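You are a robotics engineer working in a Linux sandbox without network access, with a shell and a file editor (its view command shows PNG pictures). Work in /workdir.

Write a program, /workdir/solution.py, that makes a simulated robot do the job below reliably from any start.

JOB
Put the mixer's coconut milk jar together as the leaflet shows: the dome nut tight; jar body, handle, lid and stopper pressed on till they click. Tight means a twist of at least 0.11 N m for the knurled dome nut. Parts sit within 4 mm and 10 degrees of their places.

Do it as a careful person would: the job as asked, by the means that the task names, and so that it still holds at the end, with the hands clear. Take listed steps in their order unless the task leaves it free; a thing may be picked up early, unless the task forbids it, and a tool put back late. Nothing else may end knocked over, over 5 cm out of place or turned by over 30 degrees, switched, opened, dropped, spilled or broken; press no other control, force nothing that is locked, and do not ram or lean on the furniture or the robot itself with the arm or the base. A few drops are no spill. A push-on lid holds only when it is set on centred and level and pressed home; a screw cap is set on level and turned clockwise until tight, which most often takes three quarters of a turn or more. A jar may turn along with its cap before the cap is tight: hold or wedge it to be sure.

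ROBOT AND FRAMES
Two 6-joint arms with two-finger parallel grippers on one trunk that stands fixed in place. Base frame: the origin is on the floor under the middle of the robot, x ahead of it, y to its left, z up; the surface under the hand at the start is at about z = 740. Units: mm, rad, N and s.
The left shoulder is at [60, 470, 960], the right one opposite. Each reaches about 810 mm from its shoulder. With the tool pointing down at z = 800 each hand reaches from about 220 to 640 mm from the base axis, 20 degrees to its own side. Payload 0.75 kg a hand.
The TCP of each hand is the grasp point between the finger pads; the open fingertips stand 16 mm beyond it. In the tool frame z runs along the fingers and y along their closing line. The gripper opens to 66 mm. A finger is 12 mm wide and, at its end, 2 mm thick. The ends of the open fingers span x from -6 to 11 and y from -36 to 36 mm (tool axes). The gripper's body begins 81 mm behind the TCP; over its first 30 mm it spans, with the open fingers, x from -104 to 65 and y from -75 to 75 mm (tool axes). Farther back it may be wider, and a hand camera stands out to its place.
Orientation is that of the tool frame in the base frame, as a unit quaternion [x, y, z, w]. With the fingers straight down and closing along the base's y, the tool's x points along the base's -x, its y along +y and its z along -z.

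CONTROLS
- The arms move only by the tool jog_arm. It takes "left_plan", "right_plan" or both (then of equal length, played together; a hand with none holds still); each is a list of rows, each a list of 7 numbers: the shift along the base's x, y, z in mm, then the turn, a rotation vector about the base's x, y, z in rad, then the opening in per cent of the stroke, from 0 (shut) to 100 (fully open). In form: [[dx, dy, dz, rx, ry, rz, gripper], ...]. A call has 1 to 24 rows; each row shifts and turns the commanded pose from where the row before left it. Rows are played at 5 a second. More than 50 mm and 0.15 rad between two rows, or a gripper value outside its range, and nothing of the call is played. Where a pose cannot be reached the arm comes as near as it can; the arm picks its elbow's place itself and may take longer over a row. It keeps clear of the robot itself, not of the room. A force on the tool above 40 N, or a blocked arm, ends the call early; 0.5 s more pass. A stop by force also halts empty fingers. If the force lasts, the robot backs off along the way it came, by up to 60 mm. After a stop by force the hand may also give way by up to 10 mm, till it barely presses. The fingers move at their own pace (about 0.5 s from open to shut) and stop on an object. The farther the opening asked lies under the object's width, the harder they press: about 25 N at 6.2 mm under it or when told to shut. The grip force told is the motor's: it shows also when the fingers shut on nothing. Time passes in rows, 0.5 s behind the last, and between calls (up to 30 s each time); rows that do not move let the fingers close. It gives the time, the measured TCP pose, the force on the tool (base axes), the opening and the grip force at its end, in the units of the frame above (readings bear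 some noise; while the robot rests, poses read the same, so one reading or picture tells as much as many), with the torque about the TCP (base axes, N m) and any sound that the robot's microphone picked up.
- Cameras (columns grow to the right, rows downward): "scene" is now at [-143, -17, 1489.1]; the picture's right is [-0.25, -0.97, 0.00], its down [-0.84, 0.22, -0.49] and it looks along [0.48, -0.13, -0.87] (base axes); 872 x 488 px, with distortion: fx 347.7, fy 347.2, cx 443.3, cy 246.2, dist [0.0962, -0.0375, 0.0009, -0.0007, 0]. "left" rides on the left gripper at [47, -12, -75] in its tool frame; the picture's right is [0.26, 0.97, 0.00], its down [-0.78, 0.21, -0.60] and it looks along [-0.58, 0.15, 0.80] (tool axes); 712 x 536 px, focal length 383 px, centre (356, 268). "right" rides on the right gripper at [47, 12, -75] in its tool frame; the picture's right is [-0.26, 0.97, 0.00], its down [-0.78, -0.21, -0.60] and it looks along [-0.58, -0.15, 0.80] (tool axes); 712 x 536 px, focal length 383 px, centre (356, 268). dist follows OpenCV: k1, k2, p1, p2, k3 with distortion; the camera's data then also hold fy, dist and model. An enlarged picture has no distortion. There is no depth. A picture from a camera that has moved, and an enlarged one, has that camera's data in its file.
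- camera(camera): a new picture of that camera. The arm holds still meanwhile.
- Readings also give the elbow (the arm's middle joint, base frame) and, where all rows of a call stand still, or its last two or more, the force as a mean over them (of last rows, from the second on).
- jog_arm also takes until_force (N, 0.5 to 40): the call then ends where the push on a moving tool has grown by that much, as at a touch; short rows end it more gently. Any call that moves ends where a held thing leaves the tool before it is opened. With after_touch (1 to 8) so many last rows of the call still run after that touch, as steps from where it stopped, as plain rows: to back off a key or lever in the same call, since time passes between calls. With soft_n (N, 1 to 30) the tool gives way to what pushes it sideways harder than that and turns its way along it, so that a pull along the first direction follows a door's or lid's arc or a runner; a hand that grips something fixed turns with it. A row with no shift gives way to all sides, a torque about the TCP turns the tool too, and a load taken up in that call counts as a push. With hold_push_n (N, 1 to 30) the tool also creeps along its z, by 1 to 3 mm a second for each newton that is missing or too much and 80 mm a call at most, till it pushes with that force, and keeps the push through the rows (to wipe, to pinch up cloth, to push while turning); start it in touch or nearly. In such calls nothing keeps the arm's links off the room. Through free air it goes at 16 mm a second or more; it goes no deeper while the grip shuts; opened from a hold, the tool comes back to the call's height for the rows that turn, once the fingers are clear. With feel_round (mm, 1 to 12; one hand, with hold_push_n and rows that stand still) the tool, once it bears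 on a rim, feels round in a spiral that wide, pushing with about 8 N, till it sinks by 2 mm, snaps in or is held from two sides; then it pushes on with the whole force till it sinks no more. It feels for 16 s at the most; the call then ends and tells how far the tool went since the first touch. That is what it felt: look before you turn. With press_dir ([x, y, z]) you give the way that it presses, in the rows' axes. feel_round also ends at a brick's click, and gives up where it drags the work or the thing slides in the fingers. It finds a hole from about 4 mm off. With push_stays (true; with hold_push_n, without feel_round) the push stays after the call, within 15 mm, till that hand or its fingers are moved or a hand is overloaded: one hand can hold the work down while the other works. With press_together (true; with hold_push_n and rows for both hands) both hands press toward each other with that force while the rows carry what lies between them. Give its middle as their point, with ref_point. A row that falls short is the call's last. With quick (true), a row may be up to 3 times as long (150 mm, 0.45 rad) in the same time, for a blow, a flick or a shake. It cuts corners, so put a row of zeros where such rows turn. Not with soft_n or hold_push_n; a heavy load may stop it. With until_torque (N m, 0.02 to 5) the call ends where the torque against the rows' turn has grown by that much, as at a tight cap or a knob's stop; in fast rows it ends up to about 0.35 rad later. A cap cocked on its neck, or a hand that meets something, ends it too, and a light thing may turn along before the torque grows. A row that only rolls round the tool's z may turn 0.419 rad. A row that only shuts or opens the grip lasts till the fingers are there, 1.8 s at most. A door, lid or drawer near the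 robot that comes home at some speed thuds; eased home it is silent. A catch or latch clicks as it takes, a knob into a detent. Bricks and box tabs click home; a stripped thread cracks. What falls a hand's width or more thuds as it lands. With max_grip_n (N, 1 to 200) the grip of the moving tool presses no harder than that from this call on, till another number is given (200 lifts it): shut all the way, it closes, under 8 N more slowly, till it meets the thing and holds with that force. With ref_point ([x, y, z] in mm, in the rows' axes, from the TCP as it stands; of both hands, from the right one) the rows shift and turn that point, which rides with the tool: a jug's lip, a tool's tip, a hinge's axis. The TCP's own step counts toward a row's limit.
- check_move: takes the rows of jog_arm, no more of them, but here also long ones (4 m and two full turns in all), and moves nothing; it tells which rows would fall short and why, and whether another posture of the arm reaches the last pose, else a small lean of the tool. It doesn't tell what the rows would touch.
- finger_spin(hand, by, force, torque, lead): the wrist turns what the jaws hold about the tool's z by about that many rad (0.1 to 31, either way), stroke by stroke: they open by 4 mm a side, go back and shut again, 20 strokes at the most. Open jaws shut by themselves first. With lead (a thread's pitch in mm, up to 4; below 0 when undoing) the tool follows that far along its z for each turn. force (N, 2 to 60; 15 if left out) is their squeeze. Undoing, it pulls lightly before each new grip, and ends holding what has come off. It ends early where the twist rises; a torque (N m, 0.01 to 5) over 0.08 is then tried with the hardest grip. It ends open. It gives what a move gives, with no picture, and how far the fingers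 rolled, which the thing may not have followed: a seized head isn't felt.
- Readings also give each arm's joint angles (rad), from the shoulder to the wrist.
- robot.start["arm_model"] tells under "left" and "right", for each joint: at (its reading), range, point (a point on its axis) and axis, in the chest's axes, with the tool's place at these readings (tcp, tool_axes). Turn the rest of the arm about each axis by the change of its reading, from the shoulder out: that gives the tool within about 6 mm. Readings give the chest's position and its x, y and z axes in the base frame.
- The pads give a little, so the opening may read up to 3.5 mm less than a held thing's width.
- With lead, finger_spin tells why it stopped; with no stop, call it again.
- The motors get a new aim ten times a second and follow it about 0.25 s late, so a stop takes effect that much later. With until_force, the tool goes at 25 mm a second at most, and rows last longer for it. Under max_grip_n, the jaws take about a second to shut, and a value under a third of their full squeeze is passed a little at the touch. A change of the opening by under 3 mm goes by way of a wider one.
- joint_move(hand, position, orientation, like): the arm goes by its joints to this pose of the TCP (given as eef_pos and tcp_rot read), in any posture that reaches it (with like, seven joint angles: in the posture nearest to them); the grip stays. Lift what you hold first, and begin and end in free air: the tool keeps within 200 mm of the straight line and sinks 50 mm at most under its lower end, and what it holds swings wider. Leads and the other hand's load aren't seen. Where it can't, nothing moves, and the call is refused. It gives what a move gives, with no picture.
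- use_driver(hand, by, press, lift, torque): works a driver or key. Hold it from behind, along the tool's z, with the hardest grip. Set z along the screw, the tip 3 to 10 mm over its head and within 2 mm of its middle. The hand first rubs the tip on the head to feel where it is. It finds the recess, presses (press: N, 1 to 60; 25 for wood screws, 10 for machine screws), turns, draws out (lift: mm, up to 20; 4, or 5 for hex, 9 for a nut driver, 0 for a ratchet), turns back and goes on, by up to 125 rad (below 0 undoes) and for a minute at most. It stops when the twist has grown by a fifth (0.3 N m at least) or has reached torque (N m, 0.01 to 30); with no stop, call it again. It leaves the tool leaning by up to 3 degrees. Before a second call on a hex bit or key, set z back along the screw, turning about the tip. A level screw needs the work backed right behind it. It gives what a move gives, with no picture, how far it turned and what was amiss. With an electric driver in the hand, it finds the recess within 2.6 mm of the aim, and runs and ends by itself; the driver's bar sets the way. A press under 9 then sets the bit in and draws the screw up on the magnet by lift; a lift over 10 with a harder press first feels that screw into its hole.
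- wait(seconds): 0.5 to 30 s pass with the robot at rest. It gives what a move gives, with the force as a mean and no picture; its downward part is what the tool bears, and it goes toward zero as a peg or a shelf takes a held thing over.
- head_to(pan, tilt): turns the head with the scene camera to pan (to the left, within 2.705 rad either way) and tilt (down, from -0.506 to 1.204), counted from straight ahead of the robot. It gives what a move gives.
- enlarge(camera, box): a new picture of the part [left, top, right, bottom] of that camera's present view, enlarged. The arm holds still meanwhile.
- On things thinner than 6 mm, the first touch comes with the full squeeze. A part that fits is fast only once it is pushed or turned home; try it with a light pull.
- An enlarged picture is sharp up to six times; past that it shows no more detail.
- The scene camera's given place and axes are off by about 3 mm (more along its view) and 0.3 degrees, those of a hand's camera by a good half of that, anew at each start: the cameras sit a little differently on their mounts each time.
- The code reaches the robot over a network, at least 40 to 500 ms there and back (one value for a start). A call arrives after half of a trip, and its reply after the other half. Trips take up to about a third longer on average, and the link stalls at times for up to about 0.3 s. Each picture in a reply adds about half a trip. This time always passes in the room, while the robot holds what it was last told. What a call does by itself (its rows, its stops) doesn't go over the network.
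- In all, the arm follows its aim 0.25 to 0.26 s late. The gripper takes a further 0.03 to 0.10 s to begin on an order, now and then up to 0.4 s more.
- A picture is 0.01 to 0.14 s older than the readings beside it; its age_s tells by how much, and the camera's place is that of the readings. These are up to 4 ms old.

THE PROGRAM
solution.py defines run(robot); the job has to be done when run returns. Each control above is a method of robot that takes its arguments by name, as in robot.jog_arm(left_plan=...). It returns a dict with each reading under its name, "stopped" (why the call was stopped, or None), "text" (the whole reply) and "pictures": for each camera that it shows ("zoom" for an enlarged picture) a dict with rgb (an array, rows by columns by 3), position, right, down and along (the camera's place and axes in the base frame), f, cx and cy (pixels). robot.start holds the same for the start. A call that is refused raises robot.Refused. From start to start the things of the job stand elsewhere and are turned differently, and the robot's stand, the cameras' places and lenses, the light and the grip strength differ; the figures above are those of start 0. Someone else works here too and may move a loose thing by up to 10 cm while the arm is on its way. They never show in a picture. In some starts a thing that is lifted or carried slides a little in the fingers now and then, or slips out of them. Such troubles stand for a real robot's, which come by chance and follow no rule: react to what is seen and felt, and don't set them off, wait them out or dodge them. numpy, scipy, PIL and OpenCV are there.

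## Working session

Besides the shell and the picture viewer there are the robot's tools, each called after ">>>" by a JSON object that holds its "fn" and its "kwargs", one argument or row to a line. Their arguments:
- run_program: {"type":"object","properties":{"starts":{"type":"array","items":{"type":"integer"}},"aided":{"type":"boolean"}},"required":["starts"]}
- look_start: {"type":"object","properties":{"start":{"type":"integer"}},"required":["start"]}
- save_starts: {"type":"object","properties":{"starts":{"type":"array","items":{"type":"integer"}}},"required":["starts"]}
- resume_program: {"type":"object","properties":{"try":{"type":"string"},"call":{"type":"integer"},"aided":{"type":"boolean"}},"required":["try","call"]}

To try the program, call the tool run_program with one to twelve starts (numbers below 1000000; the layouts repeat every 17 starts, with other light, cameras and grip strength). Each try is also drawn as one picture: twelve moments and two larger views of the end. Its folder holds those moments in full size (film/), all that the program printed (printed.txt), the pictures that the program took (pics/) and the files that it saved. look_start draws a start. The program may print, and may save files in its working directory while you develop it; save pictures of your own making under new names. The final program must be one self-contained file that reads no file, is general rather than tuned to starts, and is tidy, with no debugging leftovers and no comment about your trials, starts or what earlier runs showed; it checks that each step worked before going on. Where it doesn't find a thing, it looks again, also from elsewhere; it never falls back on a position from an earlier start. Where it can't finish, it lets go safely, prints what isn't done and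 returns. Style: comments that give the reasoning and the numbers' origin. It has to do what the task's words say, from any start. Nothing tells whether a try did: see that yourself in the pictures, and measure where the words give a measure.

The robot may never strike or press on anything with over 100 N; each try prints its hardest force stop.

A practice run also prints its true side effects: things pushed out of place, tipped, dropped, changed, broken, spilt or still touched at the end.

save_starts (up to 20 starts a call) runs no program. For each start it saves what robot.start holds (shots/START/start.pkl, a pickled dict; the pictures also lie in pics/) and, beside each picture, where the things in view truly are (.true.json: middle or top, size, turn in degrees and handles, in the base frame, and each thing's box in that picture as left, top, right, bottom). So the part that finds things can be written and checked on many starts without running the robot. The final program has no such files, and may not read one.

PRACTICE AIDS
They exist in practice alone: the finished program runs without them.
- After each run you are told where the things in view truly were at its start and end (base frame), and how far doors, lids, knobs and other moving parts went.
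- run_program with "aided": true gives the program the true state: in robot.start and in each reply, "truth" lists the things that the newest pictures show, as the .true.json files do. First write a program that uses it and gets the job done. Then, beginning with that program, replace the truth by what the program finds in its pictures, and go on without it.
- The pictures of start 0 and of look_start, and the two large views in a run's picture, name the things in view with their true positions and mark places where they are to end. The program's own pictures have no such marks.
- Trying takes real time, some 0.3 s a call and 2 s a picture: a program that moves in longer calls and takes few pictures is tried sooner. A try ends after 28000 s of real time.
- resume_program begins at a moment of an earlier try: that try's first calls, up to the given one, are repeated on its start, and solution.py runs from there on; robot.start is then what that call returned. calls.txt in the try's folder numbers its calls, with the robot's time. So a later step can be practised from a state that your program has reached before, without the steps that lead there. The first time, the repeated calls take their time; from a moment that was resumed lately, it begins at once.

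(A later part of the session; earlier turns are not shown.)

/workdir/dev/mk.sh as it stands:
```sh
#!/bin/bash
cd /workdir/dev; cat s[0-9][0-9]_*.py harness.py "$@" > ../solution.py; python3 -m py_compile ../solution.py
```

```bash
cd /workdir/dev; cat s55_link.py s45_scene.py s42_parts.py
```

```text
class Link:
    """The robot: passes calls on, keeps both arms' readings fresh and fetches pictures."""

    def __init__(self, robot):
        self.robot = robot
        self.arms = [Arm(self, name) for name in SIDE]
        for arm in self.arms:
            arm.take_readings(robot.start)
            arm.calibrate(robot.start["pictures"][arm.name])
        self.lenses = {arm.name: self._lens(robot.start["pictures"][arm.name]) for arm in self.arms}
        self.head = Thing("scene camera", [])
        # +1 for each catch that was heard to take, -1 for each that came loose.
        self.catches = []
        for arm in self.arms:
            arm.anchor()

    @staticmethod
    def _lens(data):
        return {"f": data["f"], "centre": np.array([data["cx"], data["cy"]]), "dist": data.get("dist", (0, 0)),
                "size": np.array(data["rgb"].shape[1::-1])}

    def call(self, control, **arguments):
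        try:
            reply = getattr(self.robot, control)(**arguments)
        except self.robot.Refused as refusal:
            raise Setback("the robot refused a call: %s" % refusal)
        heard = str(reply.get("heard"))
        self.catches += [1] * (heard.count("snap") + heard.count("click")) + [-1] * heard.count("pop")
        if "left_eef_pos" in reply:
            for arm in self.arms:
                arm.take_readings(reply)
        return reply

    def turn_head(self, pan, tilt):
        self.call("head_to", pan=pan, tilt=tilt)
        data = self.call("camera", camera="scene")["pictures"]["scene"]
        self.lenses["scene"], self.head.pose = self._lens(data), camera_pose(data)

    def _pixels(self, name, camera, points):
        lens, X = self.lenses[name], apply(inv(camera.pose), points)
        flat = X[:, :2] / np.maximum(X[:, 2:], 10)
        r2 = np.minimum(np.sum(flat ** 2, axis=1, keepdims=True), 1.5)
        pixels = lens["f"] * flat * (1 + lens["dist"][0] * r2 + lens["dist"][1] * r2 ** 2) + lens["centre"]
        return np.clip(pixels, 0, lens["size"])

    def _enlarged(self, name, middle, zoom):
        size = self.lenses[name]["size"]
        half = size / (2 * np.clip(zoom, 1, 6))
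        middle = np.clip(middle, half, size - half)
        corners = [int(round(v)) for v in np.r_[middle - half, middle + half]]
        return self.call("enlarge", camera=name, box=corners)["pictures"]["zoom"]

    def picture(self, arm):
        return Picture(self.call("camera", camera=arm.name)["pictures"][arm.name], arm.camera)

    def close_up(self, arm, points):
        """An enlarged picture that just shows the points: from an arm's camera, or else from the head."""
        name, camera = ("scene", self.head) if arm is None else (arm.name, arm.camera)
        pixels = self._pixels(name, camera, points)
        low, high = pixels.min(axis=0), pixels.max(axis=0)
        return Picture(self._enlarged(name, (low + high) / 2, (self.lenses[name]["size"] / (high - low + 1)).min()), camera)

    def mosaic(self, points, grid):
        """One large picture of the points from the head, pieced together from a grid of enlarged ones."""
        pixels = self._pixels("scene", self.head, points)
        low, cell = pixels.min(axis=0), np.ptp(pixels, axis=0) / grid
        zoom = (self.lenses["scene"]["size"] / (1.08 * cell)).min()
        tiles = [self._enlarged("scene", low + cell * (np.array(index) + 0.5), zoom) for index in np.ndindex(*grid)]
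        return Picture(stitched(tiles), self.head)


def stitched(tiles):
    """Enlarged pictures share one viewpoint and have no distortion, so they differ by scale and shift only."""
    f = min(tile["f"] for tile in tiles)
    corners = [(np.array([(0, 0), tile["rgb"].shape[1::-1]]) - [tile["cx"], tile["cy"]]) * f / tile["f"] for tile in tiles]
    centre = -np.min(corners, axis=(0, 1))
    width, height = (np.max(corners, axis=(0, 1)) + centre).astype(int)
    rgb = np.zeros((height, width, 3), np.uint8)
    for tile, (corner, _) in zip(tiles, corners):
        scale = f / tile["f"]
        warp = np.c_[np.eye(2) * scale, corner + centre + 0.5 * (scale - 1)]
        layer = cv2.warpAffine(tile["rgb"], warp, (width, height), flags=cv2.INTER_CUBIC, borderMode=cv2.BORDER_REPLICATE)
        covered = cv2.warpAffine(np.ones(tile["rgb"].shape[:2], np.uint8), warp, (width, height), flags=cv2.INTER_NEAREST)
        rgb[covered > 0] = layer[covered > 0]
    return {"rgb": rgb, "f": f, "cx": centre[0], "cy": centre[1]}


# ---------------------------------------------------------------------------
# The scene: what lies where. A thing is searched for in two stages: its
# surface is laid over the picture's colours at many poses, and the best few of
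# those are fitted to the edges, which decide.
# ---------------------------------------------------------------------------
class Colours:
    """For each material and pixel of a picture: how much the pixel speaks for (+1) or against (-1) it."""

    def __init__(self, picture, wide=None):
        """wide is the whole view of the same camera, where picture is a close-up."""
        self.picture, self.shrink = picture, max(1, round(picture.f / 700))
        features = cv2.resize(picture.features, None, fx=1 / self.shrink, fy=1 / self.shrink, interpolation=cv2.INTER_AREA)
        # The table's green sets the white balance; nothing else is short of both red and blue.
        samples = cv2.GaussianBlur((wide or picture).features, (0, 0), 1.5)[::3, ::3].reshape(-1, 3)
        samples = samples[(samples[:, 1] < -0.07) & (samples[:, 2] < 0.02) & (samples[:, 1] + samples[:, 2] < -0.22)]
        features = cv2.GaussianBlur(features, (0, 0), 0.8) - (np.median(samples, axis=0) if len(samples) > 100 else [1.9, -0.2, -0.13])
        self.like = np.array([np.exp(-0.5 * np.sum(((features - c) / s) ** 2, axis=2)) for c, s in zip(COLOURS, COLOUR_SPREADS)])
        green = cv2.morphologyEx((self.like[GREEN] > 0.3).astype(np.uint8), cv2.MORPH_OPEN, np.ones((7, 7)))
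        self.table = np.full_like(green, wide is not None)
        if green.any():
            cv2.fillConvexPoly(self.table, cv2.convexHull(cv2.findNonZero(green)), 1)
        self.board, self.explained = np.zeros_like(green), np.zeros_like(green)

    def pixels(self, points):
        """Row and column of each point, and whether it falls in the picture."""
        pixels = np.round((self.picture.pixel_of(points) + 0.5) / self.shrink - 0.5).astype(np.int32)
        kept = np.clip(pixels, 0, np.array(self.table.shape[::-1]) - 1)
        return kept[..., 1], kept[..., 0], np.all(kept == pixels, axis=-1)

    def explain(self, thing):
        """A thing has been found: its pixels are no evidence for another."""
        for solid in thing.solids:
            points = apply(thing.world(), solid.surface(4 if solid.radius < 100 else 8)[0])
            points = points[apply(inv(self.picture.camera.pose), points)[:, 2] > 30]
            pixels = (self.picture.pixel_of(points) / self.shrink).astype(np.int32)
            if thing.name in ("gasket", "foot"):
                # Something may lie inside these.
                cv2.polylines(self.explained, list(pixels[:, None].repeat(2, axis=1)), False, 1, 3)
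            elif len(pixels):
                cv2.fillConvexPoly(self.board if solid.material == WOOD else self.explained, cv2.convexHull(pixels), 1)

    def weigh(self):
        ground = np.where(self.board > 0, self.like[WOOD], self.like[GREEN])
        gains = (self.like - ground - 0.03) / (self.like + ground + 0.03)
        # Steel may mirror the ground, and other things lie on the boards.
        gains[STEEL] = np.maximum(gains[STEEL], np.where(ground < 0.05, 0.3, -0.15) - self.like[[BLUE, RED]].sum(axis=0))
        gains[WOOD] = np.maximum(gains[WOOD], 0.3 - 3 * ground).clip(-1)
        self.gains = np.where((self.explained > 0) | (self.table == 0), -0.05, gains).astype(np.float32)
        self.clutter = (self.like[[GREEN, WOOD]].max(axis=0) < 0.05) & (self.explained == 0)


# Large and plain things come first: what they explain cannot mislead the search for the others.
SEARCH_ORDER = ("leaflet", "large board", "small board", "foot", "lid", "gasket", "sleeve", "body", "handle", *PEGS, "stopper", "nut")
# The front and the top of the robot's own deck, as check_move tells them.
DECK_X, DECK_Z = 168.0, 862.0


class Scene:
    def __init__(self):
        self.parts = {name: Part(name) for name in SHAPES}
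        self.boards = [self.parts["large board"], self.parts["small board"]]
        # The x of the table's near edge.
        self.edge = None

    def __getitem__(self, name):
        return self.parts[name]

    def known(self):
        return [part for part in self.parts.values() if all(carrier.pose is not None for carrier in part.carriers())]

    def group(self, part):
        """A part and those that have been put on it."""
        return [part] + [other for other in self.parts.values() if other.rides_with is part]

    def ground(self, points, margin=0.0):
        """The height of the table, of the deck or of a board (grown by margin) under each point."""
        level = np.where(points[..., 0] < DECK_X, DECK_Z, TABLE_Z)
        for board in self.boards:
            if board.pose is not None:
                local = np.abs(apply(inv(board.pose), points)[..., :2])
                level[np.all(local < board.points[:, :2].max(axis=0) + margin, axis=-1)] = TABLE_Z + BOARD_TOP
        return level

    def rest(self, part, eye):
        """One view tells a thing's distance poorly: slide it along the line of sight till it touches the ground."""
        sight = unit(part.centre() - eye)
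        slides = np.arange(-40, 40, 0.25)
        cloud = part.cloud()
        low = cloud[cloud[:, 2] < cloud[:, 2].min() + BOARD_TOP + 1]
        slid = low[::len(low) // 300 + 1] + slides[:, None, None] * sight
        gap = (slid[..., 2] - self.ground(slid, -2)).min(axis=1)
        part.pose = shifted(part.pose, sight * slides[np.argmax(gap < 0.1) if gap.min() < 0.1 else -1])

    def proposals(self, part, colours, up):
        """The poses, best first, at which a thing resting this way up covers pixels of its own colours."""
        picture, eye, gains = colours.picture, colours.picture.camera.pose[:3, 3], colours.gains
        group = self.group(part)
        frames = [np.eye(4)] + [rider.pose for rider in group[1:]]
        points = np.vstack([apply(T, p.points) for T, p in zip(frames, group)])
        normals = np.vstack([p.normals @ T[:3, :3].T for T, p in zip(frames, group)])
        materials = np.concatenate([p.materials for p in group])
        areas = np.linalg.norm(normals, axis=1)
        picks = np.random.default_rng(0).choice(len(points), 360, p=areas / areas.sum())
        stride = float(np.clip(part.radius / 9, 3, 16))
        spots = np.stack(np.meshgrid(np.arange(180, 800, stride), np.arange(-800, 560, stride), TABLE_Z), axis=-1).reshape(-1, 3)
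        spots[:, 2] = TABLE_Z if part.name in FURNITURE else self.ground(spots)
        # Only spots near some pixels of the thing's main colour are worth trying.
        signs = cv2.morphologyEx((gains[np.bincount(materials, areas).argmax()] > 0.4).astype(np.uint8), cv2.MORPH_OPEN, np.ones((3, 3)))
        off_sign = np.minimum(cv2.distanceTransform(1 - signs, cv2.DIST_L2, 3), 1e4) * colours.shrink / picture.f
        R = turn_between(up, EZ)
        spots[:, 2] += R[2] @ part.middle - (points @ R[2]).min()
        rows, columns, inside = colours.pixels(spots)
        spots = spots[(inside | (part.name == "leaflet")) & (
            off_sign[rows, columns] * np.linalg.norm(spots - eye, axis=1) < part.radius * (0.9 if part.name == "gasket" else 0.4))]
        period, found = max(p.period for p in group) if abs(up[2]) == 1 else 2 * np.pi, []
        # A thing must also end where it should: there is ground all round it, or in front of the leaflet.
        sideways, circle = unit(np.cross(spots - eye, EZ)), turns(EZ, np.arange(24) * 15 * DEG)[:, :, 0]
        halo = 1.2 * part.radius * (circle[:, :1] * sideways[:, None] + circle[:, 1:2] * unit(np.cross(spots - eye, sideways))[:, None])
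        apron = np.array([(x, y, 0) for x in np.linspace(-200, 200, 12) for y in (-12, -30)]) - part.middle
        for yaw in np.arange(0, max(period, 1e-3) * (len(spots) > 0), (6 if part.name in FURNITURE else 15) * DEG):
            R = rot(EZ * yaw) @ turn_between(up, EZ)
            facing = unit(eye - spots) @ (unit(normals[picks]) @ R.T).T
            seen = np.flatnonzero(facing.max(axis=0) > 0.1)
            weights = np.maximum(facing[:, seen[:160]], 0) * len(seen) / len(seen[:160]) / len(picks)
            rows, columns, inside = colours.pixels(spots[:, None] + (points[picks[seen[:160]]] - part.middle) @ R.T)
            merits = np.sum(weights * inside * gains[materials[picks[seen[:160]]], rows, columns], axis=1)
            if part not in self.boards:
                rows, columns, _ = colours.pixels(spots[:, None] + (apron @ R.T if part.name == "leaflet" else halo))
                merits *= (1 - 0.9 * colours.clutter[rows, columns].mean(axis=1)) ** 2
            for _ in range(4):
                best = merits.argmax()
                found.append((merits[best], pose(spots[best] - R @ part.middle, R)))
                merits[np.linalg.norm(spots - spots[best], axis=1) < 0.5 * part.radius] = -1
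        chosen = []
        for merit, T in sorted(found, key=lambda pair: -pair[0]):
            if merit > 0 and len(chosen) < 6 and not any(self._alike(part, T, other) for _, other in chosen):
                chosen.append((merit, T))
        return chosen

    @staticmethod
    def _alike(part, A, B):
        turn = norm(step_between(A, B)[3:]) if part.period else angle_between(A[:3, 2], B[:3, 2])
        return norm(apply(A, part.middle) - apply(B, part.middle)) < 0.5 * part.radius and turn < 35 * DEG

    def refine(self, part, picture, others, within, resting=True):
        """Fit a thing that is within so many mm of its pose; tells the share of its edges that agree."""
        eye, group = picture.camera.pose[:3, 3], self.group(part)
        scale, reach = picture.f / norm(part.centre() - eye), min(within / 1.5, 14)
        level = part.name in FURNITURE or not resting
        shift, _ = best_shift(picture, group, others, within * scale)
        part.pose = shifted(part.pose, picture.point_at(picture.pixel_of(part.centre()) + shift, part.centre()[2]) - part.centre())
        for widths in ((0.7 * reach, 0.5 * reach), (0.4 * reach, 0.25 * reach, 2 / scale)):
            sight = unit(part.centre() - eye)
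            prior = spread((reach, reach, 0.01 if level else reach), (0.01, 0.01, 10) if level else (7, 7, 20))
            if not level:
                prior[:3, :3] -= (reach ** 2 - 2.0 ** 2) * np.outer(sight, sight)
            shares, _ = fit([picture], group, others, {part: (part.pose, prior)}, np.maximum(np.array(widths) * scale, 2.5))
            if not level:
                self.rest(part, eye)
        return overall(shares)

    def find_turn(self, part, pictures, hands):
        """Lugs and socket are small beside the round rest: try all turns, judged by their edges alone."""
        start, results = part.pose, []
        marked = [member for member in self.group(part) if member.period]
        marks, rounds = ([Thing(member.name, [solid for solid in member.solids if isinstance(solid, kind)], np.eye(4), member)
                          for member in marked] for kind in (Hull, Lathe))
        hiding = rounds + list(hands) + [other for other in self.known() if other not in marked]
        period = max(member.period for member in marked)
        for yaw in np.arange(-period / 2, period / 2, 3 * DEG):
            part.pose = start @ pose(R=rot(EZ * yaw))
            shares = agreement([Edges(picture, marks, hiding, 4.0) for picture in pictures], marks)
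            results.append((sum((share - 0.4) * count for share, count in shares.values()), yaw))
        part.pose = start @ pose(R=rot(EZ * max(results)[1]))

    def search(self, part, colours, second=None, hands=()):
        """Find a thing anywhere in a picture; a second one from elsewhere helps to judge. Its pose is None if it is not there."""
        colours.weigh()
        picture, believed, part.pose = colours.picture, part.pose, None
        others, (upright, *lying) = self.known() + list(hands), [self.proposals(part, colours, up) for up in part.ups]
        candidates = upright + [candidate for found in lying for candidate in found[:3]]
        # The colours hardly tell which way round a board lies, or a nut on its side.
        if part in self.boards:
            candidates += [(merit, T @ pose(R=rot(EZ * np.pi))) for merit, T in upright[:2]]
        if part.name == "nut" and second is not None:
            candidates += [(merit, pose(apply(T, part.middle) - R @ part.middle, R))
                           for merit, T in lying[0][:1] for R in turns(EZ, np.arange(1, 12) * 30 * DEG) @ T[:3, :3]]
        top, results = max([merit for merit, _ in candidates], default=1), []
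        for merit, part.pose in candidates + [(top, believed)] * (believed is not None):
            if merit < 0.4 * top:
                continue
            if part.pose is not believed or second is None:
                # The body's wall mirrors the ground, which leads its colour proposals astray.
                share = self.refine(part, picture, others, max(part.radius * (0.5 if part.name == "body" else 0.25), 6))
            if second is not None:
                shares, _ = fit([picture, second], self.group(part), others, {part: (part.pose, spread(5, 7))}, (20, 14, 9, 6, 4, 3))
                share = overall(shares)
            if not any(norm(part.centre() - place) < 10 for place in part.refuted):
                # From afar, some parts look much the same upside down; upright is likelier.
                hunch = 0.3 * merit / top + 0.15 * (part.pose[2, 2] > 0.8)
                results.append((share + hunch * (1 if second is None else 0.1), share, part.pose))
        _, share, T = max(results, key=lambda result: result[0], default=(0, 0, None))
        part.pose = T if share > part.least_share else None
        if part.pose is not None:
            self.settle(part, picture.camera.pose[:3, 3])
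            if part.name in ("foot", "body"):
                self.find_turn(part, [picture] + [second] * (second is not None), hands)
        return results

    def settle(self, part, eye):
        """A thing that lies nearly flat on level ground lies quite flat: that fixes its height and tilt."""
        part.spread, sight = spread(3, 7), unit(part.centre() - eye)
        part.spread[:3, :3] += 7.0 ** 2 * np.outer(sight, sight)
        up = max(part.ups, key=lambda direction: part.pose[2, :3] @ direction)
        cloud = part.cloud()
        low = cloud[cloud[:, 2] < cloud[:, 2].min() + 9]
        ground = np.r_[self.ground(low, 6), self.ground(low, -6)]
        if part.name in FURNITURE:
            part.spread = spread((3, 3, 0.1), (0.05, 0.05, 2))
        elif np.abs(up).max() == 1 and part.pose[2, :3] @ up > np.cos(6 * DEG) and np.ptp(ground) == 0 and low[:, 2].min() < ground[0] + 12:
            R = turn_between(part.pose[:3, :3] @ up, EZ) @ part.pose[:3, :3]
            part.pose = pose(part.centre() - R @ part.middle, R)
            part.pose[2, 3] += ground[0] - part.cloud()[:, 2].min()
            part.spread = spread((3, 3, 0.2), (0.2, 0.2, 6))

    def is_pegged(self, part):
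        board = self["small board"]
        return (part.name in PEGS and part.pose is not None and board.pose is not None
                and norm(apply(board.pose, [*PEGS[part.name], PEG_SHOULDER]) - part.pose[:3, 3]) < 8 and part.pose[2, 2] > 0.95)

    def on_peg(self, part, picture):
        """Is one of the small parts on its peg? Its pose is set accordingly."""
        board = self["small board"]
        if board.pose is not None:
            part.pose = board.pose @ pose([*PEGS[part.name], PEG_SHOULDER])
            part.spread = spread((2, 2, 0.2), (0.5, 0.5, 6))
            # The peg itself must not pass for the part, so the colour has to fit, too.
            if self.refine(part, picture, self.known(), 3.0, resting=False) > part.least_share:
                return True
        part.pose = None
        return False

    def survey(self, picture):
        """Check all loose things against a picture of the table, and search for those that are not where they were."""
        colours, line = Colours(picture), np.array([(x, 0, TABLE_Z) for x in range(230, 400, 2)])
        # The table's front face is green, too, and makes it seem 12 mm nearer.
        self.edge = line[colours.table[colours.pixels(line)[:2]].argmax(), 0] + 12
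        loose = [self[name] for name in SEARCH_ORDER if self[name].rides_with is None]
        for part in loose:
            if part.pose is not None:
                if self.refine(part, picture, self.known(), 10.0, resting=False) > part.least_share + 0.1:
                    for member in self.group(part):
                        colours.explain(member)
                else:
                    part.pose = None
        for part in (part for part in loose if part.pose is None):
            if part.name not in PEGS or not self.on_peg(part, picture):
                self.search(part, colours)
            for member in self.group(part) if part.pose is not None else []:
                colours.explain(member)


# ---------------------------------------------------------------------------
# The parts, each in its own frame: z up as it sits in the jar, origin in the
# middle of its underside. All sizes were measured in the cameras' pictures.
# ---------------------------------------------------------------------------
def beater(arms):
    """A hub with a square hole, and wire loops that point at the hole's sides."""
    hub = ring(STEEL, 3.8, 9.25, 0, 8)
    hub.crease[[0, 3]] = False
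    loop = [(8.2, -3.1)] + [(24.1 + 4.2 * np.cos(a), 4.2 * np.sin(a)) for a in np.linspace(-90, 90, 5) * DEG] + [(8.2, 3.1)]
    wires = []
    for k in range(arms):
        corners = np.c_[loop, np.full(len(loop), 4.0)] @ rot(EZ * 2 * np.pi * k / arms).T
        wires += [wire(STEEL, a, b, 1.5) for a, b in zip(corners, corners[1:])]
    return [hub] + wires


def peg(at, radius):
    return Lathe(BROWN, [(0, 12), (8.3, 12), (8.3, 19), (radius, 19), (radius, 27), (0, 27)], at)


PEGS = {"bush": (-75, -100), "spacer": (-75, -35), "four-armed beater": (55, -100), "two-armed beater": (55, -20)}
BOARD_TOP, PEG_SHOULDER = 12.0, 19.0
SHAPES = {
    "foot": [Lathe(BLUE, [(0, 0), (51.8, 0), (54.7, 30), (54.7, 46), (48.7, 46), (47.2, 44.5), (47.2, 30), (0, 30)]),
             ring(STEEL, 0, 37, 30, 30.8), ring(STEEL, 0, 10.6, 30.8, 33.5),
             box(STEEL, (-3.4, 3.4), (-3.4, 3.4), (33.5, 66.3)),
             Lathe(STEEL, [(0, 66.3), (2.9, 66.3), (2.9, 77), (1.9, 78), (0, 78)])]
    + [box(BLUE, (48, 66), (-7.7, 7.7), (12.6, 29.3), 2, k * np.pi / 2) for k in range(4)],
    "bush": [Lathe(BLACK, [(6.3, 0), (12, 0), (12.5, 0.5), (12.5, 8.5), (12, 9), (6.3, 9), (5.8, 8.5), (5.8, 0.5)])],
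    "four-armed beater": beater(4),
    "spacer": [ring(BRASS, 5.4, 9.35, 0, 8)],
    "two-armed beater": beater(2),
    "nut": [Lathe(STEEL, [(0, 12), (3.9, 12), (3.9, 0), (11.8, 0), (11.8, 1.5), (12.4, 1.5), (12.4, 13.7), (12.1, 13.7),
                          (11, 18), (6, 19.4), (0, 20)])],
    "gasket": [ring(RED, 39.2, 46.2, 0, 8)],
    "sleeve": [ring(WHITE, 34, 37.2, 88.4, 98), ring(STEEL, 35.5, 36.5, 8, 88.4), ring(STEEL, 34, 37.2, 0, 8)],
    "body": [Lathe(STEEL, [(43.4, 0), (45.8, 0), (59.3, 103.8), (58.3, 105), (57, 105)]),
             box(BLUE, (56, 65), (-10.7, 10.7), (66.1, 85.7), 0.5), box(BLUE, (75.8, 79.3), (-10.7, 10.7), (66.1, 85.7), 0.5),
             box(BLUE, (60, 79.3), (-10.7, -7.3), (66.1, 85.7), 0.5), box(BLUE, (60, 79.3), (7.3, 10.7), (66.1, 85.7), 0.5)],
    "handle": [box(BLUE, (35.7, 51.2), (-10.6, 10.6), (7, 86), 4.4), box(WHITE, (34, 52), (-10.7, 10.7), (0, 7.7), 2),
               box(BLUE, (0, 45), (-9.8, 9.8), (72.4, 86), 3.6), box(BLUE, (1, 11), (-7.1, 7.1), (54.5, 73.6), 0.5)],
    "lid": [Lathe(WHITE, [(13.3, 0), (55, 0), (55, 8.7), (61, 8.7), (61, 11.8), (18.8, 12.8), (13.3, 12.8)]),
            ring(BLUE, 13.3, 18.8, 12.8, 30)],
    "stopper": [Lathe(WHITE, [(0, 0), (11, 0), (13, 2.5), (13, 10.4), (19, 10.4), (19, 14), (17, 16.2), (9.8, 16.2),
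                              (9.8, 30.5), (8.3, 32), (0, 32)])],
    "small board": [box(WOOD, (-120, 120), (-150, 150), (0, BOARD_TOP), 2.7)]
    + [peg(at, 2.8 if "beater" in name else 4) for name, at in PEGS.items()],
    "large board": [box(WOOD, (-135, 135), (-150, 150), (0, BOARD_TOP), 2.7),
                    box(BROWN, (44.6, 70.6), (-97.9, -72.9), (BOARD_TOP, 96), 0.5)],
    "leaflet": [Hull(WHITE, [(x, y + d, z) for x in (-210, 210) for y, z in ((0, 0), (122, 265)) for d in (0, 1)])],
}
FURNITURE = ("large board", "small board", "leaflet")
# The turn about z after which a part looks the same; the others are round.
PERIODS = {"foot": np.pi / 2, "four-armed beater": np.pi / 2, "two-armed beater": np.pi,
           "body": 2 * np.pi, "handle": 2 * np.pi, **dict.fromkeys(FURNITURE, 2 * np.pi)}
REVERSIBLE = ("bush", "four-armed beater", "spacer", "two-armed beater", "gasket")
# Besides upright, a part can rest on these faces of its hull: the direction in it that then points up.
RESTS = {"bush": [EX], "spacer": [EX], "nut": [EX, -EZ], "sleeve": [EX, -EZ], "body": [(0, 1, -0.13), -EZ],
         "lid": [-EZ, (0.4, 0, -0.92)], "stopper": [(0.86, 0, -0.51), (0.79, 0, 0.61), -EZ],
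         "handle": [EY, -EY, (0.86, 0, 0.51), -EX, -EZ]}
# Those of its rests on which a part is steady enough to be set down for a new grip.
SET_DOWN = {"nut": [EZ, EX], "stopper": [EZ, (0.87, 0, -0.49)], "handle": [EY, -EY, (0.86, 0, 0.51)],
            "bush": [EZ], "sleeve": [EZ, EX]}


def finger(side):
    """One finger in the tool frame, shut: a wedge-shaped blade and the boss it hangs from."""
    blade = [(x, y, 16.7) for x in (8.6, -1.7) for y in (0, 0.5)]
    blade += [(-28.6, 7.3, -60), (22, 4.7, -45), (-20, 28, -60), (20.5, 28.7, -45)]
    boss = [(19.3 + 11.7 * np.cos(a), y, -55 + 11.7 * np.sin(a)) for a in np.arange(0, 121, 30) * DEG for y in (7, 25)]
    boss += [(x, y, -75) for x in (31, -5) for y in (9, 25)]
    return [Hull(FINGER, np.array(corners) * [1, side, 1]) for corners in (blade, boss)]


FINGERS = {side: finger(side) for side in (1, -1)}
# The rail, motor, bracket, camera and wrist in the tool frame, measured in the head camera's pictures.
HAND_BOXES = (((-20, 22), (-75, 75), (-104, -81)), ((-44, 20), (-22, 22), (-137, -104)), ((-118, -44), (-27, 27), (-146, -104)),
              ((22, 65), (-26, 26), (-98, -72)), ((-36, 36), (-36, 36), (-228, -137)))


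class Part(Thing):
    """A thing on the table, with a cloud of surface points and the covariance of its pose."""

    def __init__(self, name):
        super().__init__(name, SHAPES[name])
        surfaces = [solid.surface(8 if solid.radius > 100 else 3) for solid in self.solids]
        self.points, self.normals = (np.vstack(column) for column in zip(*surfaces))
        self.materials = np.concatenate([np.full(len(p), s.material) for s, (p, _) in zip(self.solids, surfaces)])
        self.middle = (self.points.min(axis=0) + self.points.max(axis=0)) / 2
        self.radius = float(np.linalg.norm(self.points - self.middle, axis=1).max())
        self.period = PERIODS.get(name, 0)
        self.ups = [EZ] + [unit(up) for up in RESTS.get(name, [])]
        # refuted are places where it seemed to be from afar, but was not.
        self.spread, self.refuted = None, []
        # With fewer of its edges agreeing than this it is not there. The nut's knurl mirrors the ground.
        self.least_share = 0.2 if name == "nut" else 0.35

    def centre(self):
        return apply(self.world(), self.middle)

    def cloud(self):
        return apply(self.world(), self.points)
```

```bash
cd /workdir/dev; cat harness.py x2.py efull.py rp.py r2.py sv.py off.py mon.sh lgv.py
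```

```text
# ======================= development harness =======================
import pickle, time, os, traceback, sys, json, glob
np.set_printoptions(precision=2,suppress=True,linewidth=200)
exec(open('/workdir/dev/dbg.py').read())
class Log:
    def __init__(s,robot,base=0):
        s.r=robot; s.start=robot.start; s.Refused=robot.Refused; s.log=[('start',{},s.strip(robot.start))]; s.base=base; s.last=robot.start; s.clock=0
    def strip(s,d):
        d=dict(d); d['pictures']={c:{k:v for k,v in p.items() if k!='rgb'} for c,p in d.get('pictures',{}).items()}; return d
    def __getattr__(s,n):
        def f(**k):
            r=getattr(s.r,n)(**k); s.log.append((n,k,s.strip(r))); s.last=r; s.clock=r.get('clock',s.clock)
            return r
        return f
    def count(s): return s.base+len(s.log)-1
    def save(s): pickle.dump(s.log,open('log.pkl','wb'))
def ori(yaw=0,lean=0,side=0):
    return rot(EZ*yaw*DEG)@rot(-EY*lean*DEG)@rot(EX*side*DEG)@np.diag([-1.,1,-1])
class _P(pickle.Pickler):
    def persistent_id(s,o):
        if isinstance(o,Log): return 'robot'
        if isinstance(o,Picture): return 'none'
        if isinstance(o,type) and globals().get(o.__name__) is o: return 'class:'+o.__name__
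        if isinstance(o,Step): return 'step:%d'%STEPS.index(o)
        if isinstance(o,(Lathe,Hull)): return _solid_ids.get(id(o))
class _U(pickle.Unpickler):
    def persistent_load(s,i):
        if i=='robot': return RB
        if i=='none': return None
        if i.startswith('step:'): return STEPS[int(i[5:])]
        if i.startswith('class:'): return globals()[i[6:]]
        _,n,k=i.split(':'); return (SHAPES[n] if n in SHAPES else FINGERS[int(n)])[int(k)]
_solid_ids={id(o):'solid:%s:%d'%(n,k) for D in (SHAPES,FINGERS) for n,l in D.items() for k,o in enumerate(l)}
def checkpoint(name,state):
    _P(open("cp_%s.pkl"%name,"wb")).dump((RB.count(),state)); lg('[cp %s call %d]'%(name,RB.count()))
def restore(run_,name):
    n,state=_U(open('/workdir/runs/%s/cp_%s.pkl'%(run_,name),'rb')).load(); RB.base=n
    for a in state[0].arms: a.take_readings(RB.start)
    if not hasattr(state[0],'catches'): state[0].catches=[1]*getattr(state[0],'snaps',0)
    return state
job_run=run
def run(robot):
    global RB
    RB=Log(robot)
    try: main(RB)
    except Exception as e: lg(traceback.format_exc()); print('EXC',repr(e)[:200])
    finally: RB.save()
# ---- logging hooks
NSHOT=[0]; LOGF=open('log.txt','w')
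def lg(*a): print(*a,file=LOGF,flush=True)
def tr(*names):
    t=RB.last.get('truth'); t=t['things'] if isinstance(t,dict) else t
    return ' TRUE '+' | '.join('%s %s y%s t%s'%(x['name'][-6:],[int(v) for v in x['centre']],x['yaw'],x['tilt']) for x in t if any(n in x['name'] for n in names) and 'board' not in x['name'] and 'leaflet' not in x['name']) if t else ''
def shot(pics,H,things=None):
    NSHOT[0]+=1; allt=H.scene.known()+H.hands(); show=H.scene.known()+[f for a in H.arms for f in a.fingers]
    ims=[draw(p,show,allt,spacing=7) for p in pics]; cv2.imwrite('look%03d.jpg'%NSHOT[0],np.hstack([cv2.resize(i,None,fx=480/len(i),fy=480/len(i))[:479] for i in ims]),[1,80])
def hook(cls,name):
    def deco(f):
        orig=getattr(cls,name); setattr(cls,name,lambda *a,**k:f(orig,*a,**k))
    return deco
D=lambda s:'%.1fmm %.1fd'%(norm(s[:3]),norm(s[3:])/DEG)
def where(p): return 'NONE' if p.pose is None else '%s y%.0f t%.0f'%(p.centre().round(),yaw_of(p.world())/DEG,angle_between(p.world()[:3,2],EZ)/DEG)
CUR=[None]
@hook(Handler,'look')
def _(o,H,arm,close=None,seek=None,**k):
    before=arm.tool; rel={p:p.pose for p in H.scene.known()}
    sh=o(H,arm,close,seek,**k); shot(H.pictures,H); st=CUR[0]
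    W=[p for p in sh if p in (close,seek) or (st and p.name in (st.name,st.on)) or (not st and p.name=='foot')]
    off=H.offset(st).round(1) if st and H.scene[st.name].pose is not None and norm(H.offset(st)[:2])<30 else None
    lg('  L%d #%d'%(NSHOT[0],RB.count()),arm.name[0],D(step_between(before,arm.tool)),'|',' | '.join('%s %.2f/%d %s'%(p.name[:6],*sh[p],D(step_between(rel[p],p.pose))) for p in W),'' if off is None else 'off %s rot %s'%(off,(step_between(H.seat(st),H.scene[st.name].world())[3:]/DEG).round(1)),tr(st.name,st.on) if off is not None else '')
    return sh
@hook(Handler,'survey')
def _(o,H):
    m=H.link.mosaic; P=[]
    def mm(*a): P.append(m(*a)); return P[-1]
    H.link.mosaic=mm; o(H); del H.link.mosaic; NSHOT[0]+=1; cv2.imwrite('look%03d.jpg'%NSHOT[0],draw(P[0],H.scene.known(),H.scene.known()))
    lg('SURVEY L%d #%d'%(NSHOT[0],RB.count()),'; '.join('%s %s'%(n[:6],where(p)) for n,p in H.scene.parts.items() if p.rides_with is None))
@hook(Scene,'search')
def _(o,sc,part,colours,second=None,hands=()):
    b=where(part); t=time.time(); r=o(sc,part,colours,second,hands)
    if hands:
        shot([colours.picture]+[second]*(second is not None),HH[0])
        lg(' INSPECT L%d #%d %.0fs'%(NSHOT[0],RB.count(),time.time()-t),part.name,b,'->',where(part),['%.2f t%.0f'%(s,angle_between(T[:3,2],EZ)/DEG) for _,s,T in sorted(r,key=lambda r:-r[0])[:4]],tr(part.name))
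    return r
@hook(Planner,'plan')
def _(o,P,*a,**k):
    t=time.time(); m,c=o(P,*a,**k); L=lambda T,i: round(angle_between((T@P.grips.poses[i])[:3,2],-EZ)/DEG)
    lg(' PLAN %s %.1fs cost %.1f'%(P.part.name,time.time()-t,c),[(n[0],int(i),L(a,i),L(b,i),b[:2,3].round().tolist(),b[2,:3].round(1).tolist()) for n,a,b,i in P.chain]); return m,c
@hook(Handler,'take')
def _(o,H,m):
    o(H,m); lg(' TOOK w%.1f'%m.arm.width,'q',m.arm.q,'inhand',(step_between(inv(m.grip),inv(m.arm.tool)@m.part.world())*[1,1,1,57.3,57.3,57.3]).round(1),where(m.part),tr(m.part.name))
@hook(Link,'call')
def _(o,L,control,**k):
    r=o(L,control,**k)
    for l in r['text'].split('\n'):
        if 'heard' in l: lg('  #%d'%RB.count(),l[:100],[a.force for a in L.arms if a.hold])
    if r['stopped']: lg('  #%d STOP'%RB.count(),r['stopped'])
    return r
@hook(Arm,'press')
def _(o,a,w,s,f): o(a,w,s,f); lg('  press',f,a.force,a.tool[:3,3].round(1),'w %.1f'%a.width,tr(CUR[0].name,CUR[0].on))
@hook(Arm,'roll')
def _(o,a,*to,**k): t=o(a,*to,**k); lg('  roll',k,'twist %.3f'%t,'z %.1f w %.1f'%(a.tool[2,3],a.width),a.force); return t
@hook(Job,'misfit')
def _(o,H,a,s): m=o(H,a,s); lg(' MISFIT %.1f'%m); return m
@hook(Job,'insert')
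def _(o,H,arm,step): lg(' INSERT q',arm.q); checkpoint('in_'+step.name[:4],(H.link,H)); o(H,arm,step)
@hook(Job,'fit_part')
def _(o,H,step):
    CUR[0]=step; lg('=====',step.name,'#%d'%RB.count(),'t%.0f'%RB.clock)
    if step.name not in SEEN_CP: SEEN_CP.add(step.name); checkpoint(step.name[:4],(H.link,H))
    try: o(H,step)
    except Setback as e: lg('SETBACK #%d'%RB.count(),e,'@',[f.name for f in traceback.extract_tb(e.__traceback__) if f.name not in('_','<lambda>')]); raise
    lg(' DONE',tr(step.name,step.on)); print(step.name[:4],end=' ')
SEEN_CP=set(); HH=[None]
def steps_from(H,name,only=None):
    HH[0]=H; k=[s.name[:4] for s in STEPS].index(name[:4])
    for step in STEPS[k:][:only]: H.attempt(H.fit_part,step)
    H.withdraw()
@hook(Job,'work')
def _(o,H):
    HH[0]=H
    try: o(H)
    finally:
        import resource; lg('END t%.0f calls %d cpu %.0f mem %d catches %s'%(RB.clock,RB.count(),time.process_time(),resource.getrusage(0).ru_maxrss/1024,H.link.catches))
@hook(Job,'site_foot')
def _(o,H):
    try: o(H)
    except Setback as e: lg('SETBACK #%d'%RB.count(),e,'@',[f.name for f in traceback.extract_tb(e.__traceback__) if f.name not in('_','<lambda>')]); raise
def main(rb): job_run(rb)
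# offline replay: exec this, then H=resume('042_start19','nut'); H.fit_part(...) etc. Output goes to /tmp/rp
import glob,os,sys,shutil
shutil.rmtree('/tmp/rp',ignore_errors=True); os.makedirs('/tmp/rp'); os.chdir('/tmp/rp')
exec(''.join(open(f).read() for f in sorted(glob.glob('/workdir/dev/s[0-9][0-9]_*.py'))+['/workdir/dev/harness.py','/workdir/dev/x2.py']))
class Ended(Exception): pass
class Replay:
    class Refused(Exception): pass
    def __init__(s,run):
        d='/workdir/runs/%s/'%run; s.L=pickle.load(open(d+'log.pkl','rb')); P=[p for p in sorted(glob.glob(d+'pics/*.png'),key=lambda p:int(os.path.basename(p).split('_')[0])) if '/000_' not in p]
        I=[i for i,(n,k,r) in enumerate(s.L) if i and r['pictures']]; s.pic=dict(zip(I[::-1],P[::-1])); s.i=0; s.d=d
        s.start=s.L[0][2]
        for c,p in s.start['pictures'].items():
            if os.path.exists(d+'pics/000_%s.png'%c): p['rgb']=cv2.imread(d+'pics/000_%s.png'%c)[:,:,::-1].copy()
    def __getattr__(s,n):
        def f(**k):
            # moves may differ in number; pictures must come in order
            j=s.i+1
            if n in('camera','enlarge'):
                while j<len(s.L) and s.L[j][0] not in('camera','enlarge'):
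                    j+=1
                    for a in HH[0].arms: a.take_readings(s.L[j-1][2])
                if j>=len(s.L) or s.L[j][0]!=n or s.L[j][1]['camera']!=k['camera']: raise Ended('%d: %s %s'%(j,n,k))
            elif j>=len(s.L): raise Ended('end')
            elif s.L[j][0]!=n: return dict(s.L[s.i][2],heard=None)
            s.i=j; r=dict(s.L[j][2])
            if j in s.pic: r['pictures']={c:dict(p,rgb=cv2.imread(s.pic[j])[:,:,::-1].copy()) for c,p in r['pictures'].items()}
            return r
        return f
def resume(run,name,base=0):
    global RB
    R=Replay(run); RB=Log(R); RB.count=lambda: R.i+base
    n,state=_U(open(R.d+'cp_%s.pkl'%name,'rb')).load(); R.i=n-base; RB.last=R.L[R.i][2]; H=HH[0]=state[1]
    for p in H.scene.parts.values():
        fresh=Part(p.name)
        for k,v in vars(fresh).items():
            if k not in('pose','rides_with','spread'): setattr(p,k,v)
    for o,f in ((H.scene,Scene()),):
        for k,v in vars(f).items(): vars(o).setdefault(k,v)
    return H
def checkpoint(*a): pass
def show(): LOGF.flush(); print(''.join(l[:230].rstrip()+'\n' for l in open('/tmp/rp/log.txt')))
exec(open('/workdir/dev/rp.py').read())
for run in ('042_start20','042_start31','042_start17','042_start18','042_start19','042_start24'):
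    R=Replay(run); RB=Log(R); RB.count=lambda: R.i
    H=HH[0]=Job(RB); H.survey(); lg('edge',H.scene.edge)
    try: H.inspect(H.foot)
    except Exception as e: lg(repr(e))
show()
exec(open('/workdir/dev/off.py').read())
O={}
for s in range(17,34):
    sc=Scene(); sc.survey(mosaic_of(s)); O[s]=(sc.edge,{n:p.pose for n,p in sc.parts.items()})
    T=truth_of(s); print(s,[ (n,int(norm(p.centre()-T[n]['centre'])),int(angle_between(p.pose[:3,2],EZ)/DEG),T[n]['tilt']) if p.pose is not None else (n,None) for n,p in sc.parts.items() if n in T and n not in FURNITURE and (p.pose is None or norm(p.centre()-T[n]['centre'])>12 or abs(angle_between(p.pose[:3,2],EZ)/DEG-T[n]['tilt'])>15)],flush=True)
pickle.dump(O,open('/workdir/dev/scenes.pkl','wb'))
# offline loader
import sys
for f in ['s10_geom','s20_solids','s30_kin','s40_vision','s42_parts','s45_scene','s50_arm','s55_link','s60_plan','dbg']: exec(open(f'/workdir/dev/{f}.py').read())
NAMES={'jar foot':'foot','jar body':'body','filter sleeve':'sleeve','milk jar lid':'lid','white stopper':'stopper','red gasket':'gasket','knurled dome nut':'nut','jar handle':'handle','beater parts board':'small board','jar parts board':'large board','black seal bush':'bush','brass spacer':'spacer','four-armed beater':'four-armed beater','two-armed beater':'two-armed beater','jar leaflet':'leaflet'}
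def truth_of(s):
    T={}
    for c in ['left','right','scene']:
        for t in json.load(open(f'/workdir/shots/{s%17}/pics/000_{c}.true.json'))['things']:
            if t['name'] in NAMES: T[NAMES[t['name']]]=t
    return T
def mosaic_of(s,cam=None):
    d=glob.glob(f'/workdir/runs/0[01]*_start{s}/mosaic.png')[0]; m=pickle.load(open(d[:-3]+'pkl','rb')); m['rgb']=cv2.imread(d)[:,:,::-1].copy()
    cam=cam or Thing('cam',[]); cam.pose=m['pose']; return Picture(m,cam)
#!/bin/bash
import pickle,sys,glob
def load(r): return pickle.load(open(glob.glob('/workdir/runs/%s*/log.pkl'%r)[0],'rb'))
def things(r):
    t=r.get('truth'); return (t['things'] if isinstance(t,dict) else t) or []
if __name__=='__main__':
    L=load(sys.argv[1]); a,b=int(sys.argv[2]),int(sys.argv[3]); names=sys.argv[5:]; s=sys.argv[4]
    for i in range(a,min(b+1,len(L))):
        n,k,r=L[i]
        print(i,n[:7],{a:b for a,b in k.items() if 'plan' not in a and a not in('camera','box')},r.get(s+'_eef_pos',''),r.get(s+'_contact_force',''),r.get(s+'_grip_width',''),r.get('heard') or '',' | '.join('%s %s y%s t%s'%(x['name'][-5:],x['centre'],x['yaw'],x['tilt']) for x in things(r) if any(m in x['name'] for m in names) and 'board' not in x['name']))
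```

```bash
cd /workdir/dev; cat s10_geom.py s30_kin.py; ./mk.sh x2.py efull.py; ls scenes.pkl; cat dbg.py | head -40
```

```text
import cv2
import numpy as np
from scipy.linalg import block_diag
from scipy.spatial import ConvexHull, cKDTree
from scipy.spatial.transform import Rotation


class Setback(Exception):
    """A step did not go as planned."""


# ---------------------------------------------------------------------------
# Poses are 4 x 4 matrices; lengths are in mm, angles in rad.
# ---------------------------------------------------------------------------
DEG = np.pi / 180
EX, EY, EZ = np.eye(3)
TABLE_Z = 740.0


def unit(v):
    v = np.asarray(v, float)
    return v / np.maximum(np.linalg.norm(v, axis=-1, keepdims=True), 1e-12)


def norm(v):
    return float(np.linalg.norm(v))


def rot(rotvec):
    return cv2.Rodrigues(np.asarray(rotvec, float).reshape(3, 1))[0]


def turns(axis, angles):
    """Rotation matrices about one unit axis, by any number of angles."""
    K, angles = np.cross(np.eye(3), axis), np.asarray(angles)[..., None, None]
    return np.eye(3) + np.sin(angles) * K + (1 - np.cos(angles)) * K @ K


def rotvec(R):
    return Rotation.from_matrix(R[:3, :3]).as_rotvec()


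def pose(p=(0, 0, 0), R=None):
    T = np.eye(4)
    T[:3, 3] = p
    if R is not None:
        T[:3, :3] = R
    return T


def inv(T):
    return pose(-T[:3, :3].T @ T[:3, 3], T[:3, :3].T)


def apply(T, points):
    return np.asarray(points, float) @ T[:3, :3].T + T[:3, 3]


def moved(T, step):
    """T shifted by step[:3] and turned about its own origin by step[3:] (outer axes)."""
    return pose(T[:3, 3] + step[:3], rot(step[3:]) @ T[:3, :3])


def shifted(T, shift):
    return pose(T[:3, 3] + shift, T[:3, :3])


def backed(tool, distance):
    return shifted(tool, -distance * tool[:3, 2])


def step_between(A, B):
    """The step for which moved(A, step) is B."""
    return np.r_[B[:3, 3] - A[:3, 3], rotvec(B[:3, :3] @ A[:3, :3].T)]


def turn_between(a, b):
    """The shortest rotation that takes direction a to direction b."""
    a, b = unit(a), unit(b)
    axis = np.cross(a, b)
    if norm(axis) < 1e-9:
        axis = np.cross(a, EX if abs(a[0]) < 0.9 else EY)
    return rot(unit(axis) * angle_between(a, b))


def angle_between(a, b):
    return float(np.arccos(np.clip(unit(a) @ unit(b), -1, 1)))


def yaw_of(T):
    return float(np.arctan2(T[1, 0], T[0, 0]))


def wrap(angle, period=2 * np.pi):
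    return (angle + period / 2) % period - period / 2


def heading(angle):
    return np.array([np.cos(angle), np.sin(angle), 0.0])


def spread(mm, degrees):
    """A pose covariance from standard deviations; either may be one number or three."""
    return np.diag(np.r_[np.ones(3) * mm, np.ones(3) * degrees * DEG] ** 2)


def lever(offset):
    """Turns a step of one point of a body into the step of the point at offset from it."""
    A = np.eye(6)
    A[:3, 3:] = np.cross(np.eye(3), offset).T
    return A


# ---------------------------------------------------------------------------
# Arm kinematics. Link lengths are those that reproduce the TCP readings from
# the joint readings; the left arm mirrors the right one in joints 1, 4 and 6.
# ---------------------------------------------------------------------------
SIDE = {"right": 1, "left": -1}
UPPER_ARM, ELBOW_SET, FOREARM, HAND = 300.0, 59.55, 300.0, 199.8
JOINT_LOW = np.array([-3.054, -1.815, 0.035, -3.054, -1.832, -3.054])
JOINT_HIGH = np.array([3.054, 1.221, 3.106, 3.054, 2.199, 3.054])


def shoulder(side):
    return np.array([60.0, -470.0 * side, 960.0])


def chain(side, q):
    """The tool's pose, and each joint's axis and a point on it."""
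    R, p, axes, points = np.eye(3), shoulder(side), [], []
    links = ((0, 0, 0), (ELBOW_SET, 0, UPPER_ARM), (0, 0, FOREARM), (0, 0, 0), (0, 0, 0), (0, 0, HAND))
    for angle, axis, link in zip(q, (side * EZ, EY, EY, side * EZ, EY, side * EZ), links):
        axes.append(R @ axis)
        points.append(p)
        R = R @ rot(axis * angle)
        p = p + R @ link
    return pose(p, R), np.array(axes), np.array(points)


def forward(side, q):
    return chain(side, q)[0]


def jacobian(side, q, point=None):
    """Shift (of the TCP, or of a point that rides with it) and turn for each joint's turn."""
    T, axes, points = chain(side, q)
    return np.vstack([np.cross(axes, (T[:3, 3] if point is None else point) - points).T, axes.T])


def inverse(side, T):
    """Joint angles for one tool pose or many, elbow up and wrist bent down; nan beyond the arm's length."""
    x, y, z = np.moveaxis(T[..., :3, 3] - HAND * T[..., :3, 2] - shoulder(side), -1, 0)
    upper, set_angle = np.hypot(UPPER_ARM, ELBOW_SET), np.arctan2(ELBOW_SET, UPPER_ARM)
    with np.errstate(invalid="ignore"):
        bend = np.arccos((x * x + y * y + z * z - upper ** 2 - FOREARM ** 2) / (2 * upper * FOREARM))
    lean = np.arctan2(np.hypot(x, y), z) - np.arctan2(FOREARM * np.sin(bend), upper + FOREARM * np.cos(bend))
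    waist = np.arctan2(y, x)
    R = turns(EY, -lean - bend) @ turns(EZ, -waist) @ T[..., :3, :3]
    return np.stack([side * waist, lean - set_angle, bend + set_angle, side * np.arctan2(R[..., 1, 2], R[..., 0, 2]),
                     np.arccos(np.clip(R[..., 2, 2], -1, 1)), side * np.arctan2(R[..., 2, 1], -R[..., 2, 0])], axis=-1)


def awkwardness(q):
    """How ill a posture suits fine work; inf if it leaves no room to correct a few degrees in any joint."""
    with np.errstate(invalid="ignore"):
        possible = np.all((q > [-2.4, -1.2, 0.6, -1.9, 0.35, -2.85]) & (q < [2.4, 1.12, 2.7, 1.9, 2.08, 2.85]), axis=-1)
    stretch, straight_wrist = np.maximum(1.0 - q[..., 2], 0) / 0.3, np.maximum(0.8 - q[..., 4], 0) / 0.4
    return np.where(possible, stretch ** 2 + straight_wrist ** 2 + 0.02 * q[..., 5] ** 2, np.inf)


def raised(side, q, rise):
    """The posture with the hand so much higher, and drawn in towards the shoulder where the arm is too short."""
    T = shifted(forward(side, q), EZ * rise)
    wrist = T[:3, 3] - HAND * T[:3, 2] - shoulder(side)
    reach = np.sqrt(max(590.0 ** 2 - wrist[2] ** 2, 200.0 ** 2))
    high = inverse(side, shifted(T, -unit(wrist * [1, 1, 0]) * max(norm(wrist[:2]) - reach, 0)))
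    return q if rise <= 0 else np.clip(high, JOINT_LOW + 0.05, JOINT_HIGH - 0.05)


def facing(side, q, target):
    """The posture with the wrist where it is and the fingers pointing at a target, which the camera then sees."""
    T = forward(side, q)
    wrist = T[:3, 3] - HAND * T[:3, 2]
    R = turn_between(T[:3, 2] - 0.03 * T[:3, 0], target - wrist) @ T[:3, :3]
    aimed = inverse(side, pose(wrist + HAND * R[:, 2], R))
    aimed[5] = q[5] + wrap(aimed[5] - q[5])
    return np.clip(aimed, JOINT_LOW + 0.05, JOINT_HIGH - 0.05)
import json,glob,pickle,os
def load_pic(path,camera=None):
    d=json.load(open(path[:-4]+'.json')); d['rgb']=cv2.imread(path)[:,:,::-1].copy()
    if camera is None: camera=Thing('cam',[],camera_pose(d))
    return Picture(d,camera)
def draw(pic,things,scene,scale=1,crop=None,spacing=5):
    e=Edges(pic,things,scene,spacing); im=pic.rgb[:,:,::-1].copy()
    px=pic.project(e.in_camera()) if len(e.local) else np.zeros((0,2))
    if crop is not None:
        x0,y0,x1,y1=[int(v) for v in crop]; x0=max(x0,0);y0=max(y0,0); im=im[y0:y1,x0:x1]; px=px-[x0,y0]
    im=cv2.resize(im,None,fx=scale,fy=scale,interpolation=cv2.INTER_CUBIC)
    for p,c,a in zip(px,e.crease,e.any_step):
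        q=((p+0.5)*scale-0.5)*16
        cv2.circle(im,(int(q[0]),int(q[1])),14,(0,255,255) if c else ((255,0,255) if a else (0,0,255)),-1,cv2.LINE_AA,4)
    return im
def tile(ims,cols,path,scale=1):
    ims=[cv2.resize(i,None,fx=scale,fy=scale,interpolation=cv2.INTER_AREA) for i in ims]
    h=max(i.shape[0] for i in ims);w=max(i.shape[1] for i in ims);rows=(len(ims)+cols-1)//cols
    M=np.zeros((h*rows,w*cols,3),np.uint8)
    for k,i in enumerate(ims): M[k//cols*h:k//cols*h+i.shape[0],k%cols*w:k%cols*w+i.shape[1]]=i
    cv2.imwrite(path,M)
np.set_printoptions(precision=2,suppress=True,linewidth=200)
def plot(panels,cols,path,w=800,h=170):
    "panels: list of lists of 1-d series"
    ims=[]; col=[(0,0,0),(0,0,255),(255,0,0),(0,150,0)]
    for S in panels:
        im=np.full((h,w,3),255,np.uint8); lo=min(np.min(s) for s in S); hi=max(np.max(s) for s in S)+1e-9
        st=10**np.floor(np.log10((hi-lo)/1.5))
        for g in np.arange(np.ceil(lo/st)*st,hi,st):
            y=int(h-6-(g-lo)/(hi-lo)*(h-12)); cv2.line(im,(0,y),(w,y),(210,210,210)); cv2.putText(im,'%g'%g,(0,y),0,.3,(90,90,90))
        for s,c in zip(S,col):
            P=np.c_[np.linspace(25,w-5,len(s)),h-6-(np.array(s)-lo)/(hi-lo)*(h-12)].astype(np.int32)
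            cv2.polylines(im,[P],False,c,1,cv2.LINE_AA)
            for p in P: cv2.circle(im,tuple(map(int,p)),2,c,-1)
        cv2.rectangle(im,(0,0),(w-1,h-1),(0,0,0)); ims.append(im)
    tile(ims,cols,path)ls: cannot access 'scenes.pkl': No such file or directory
```

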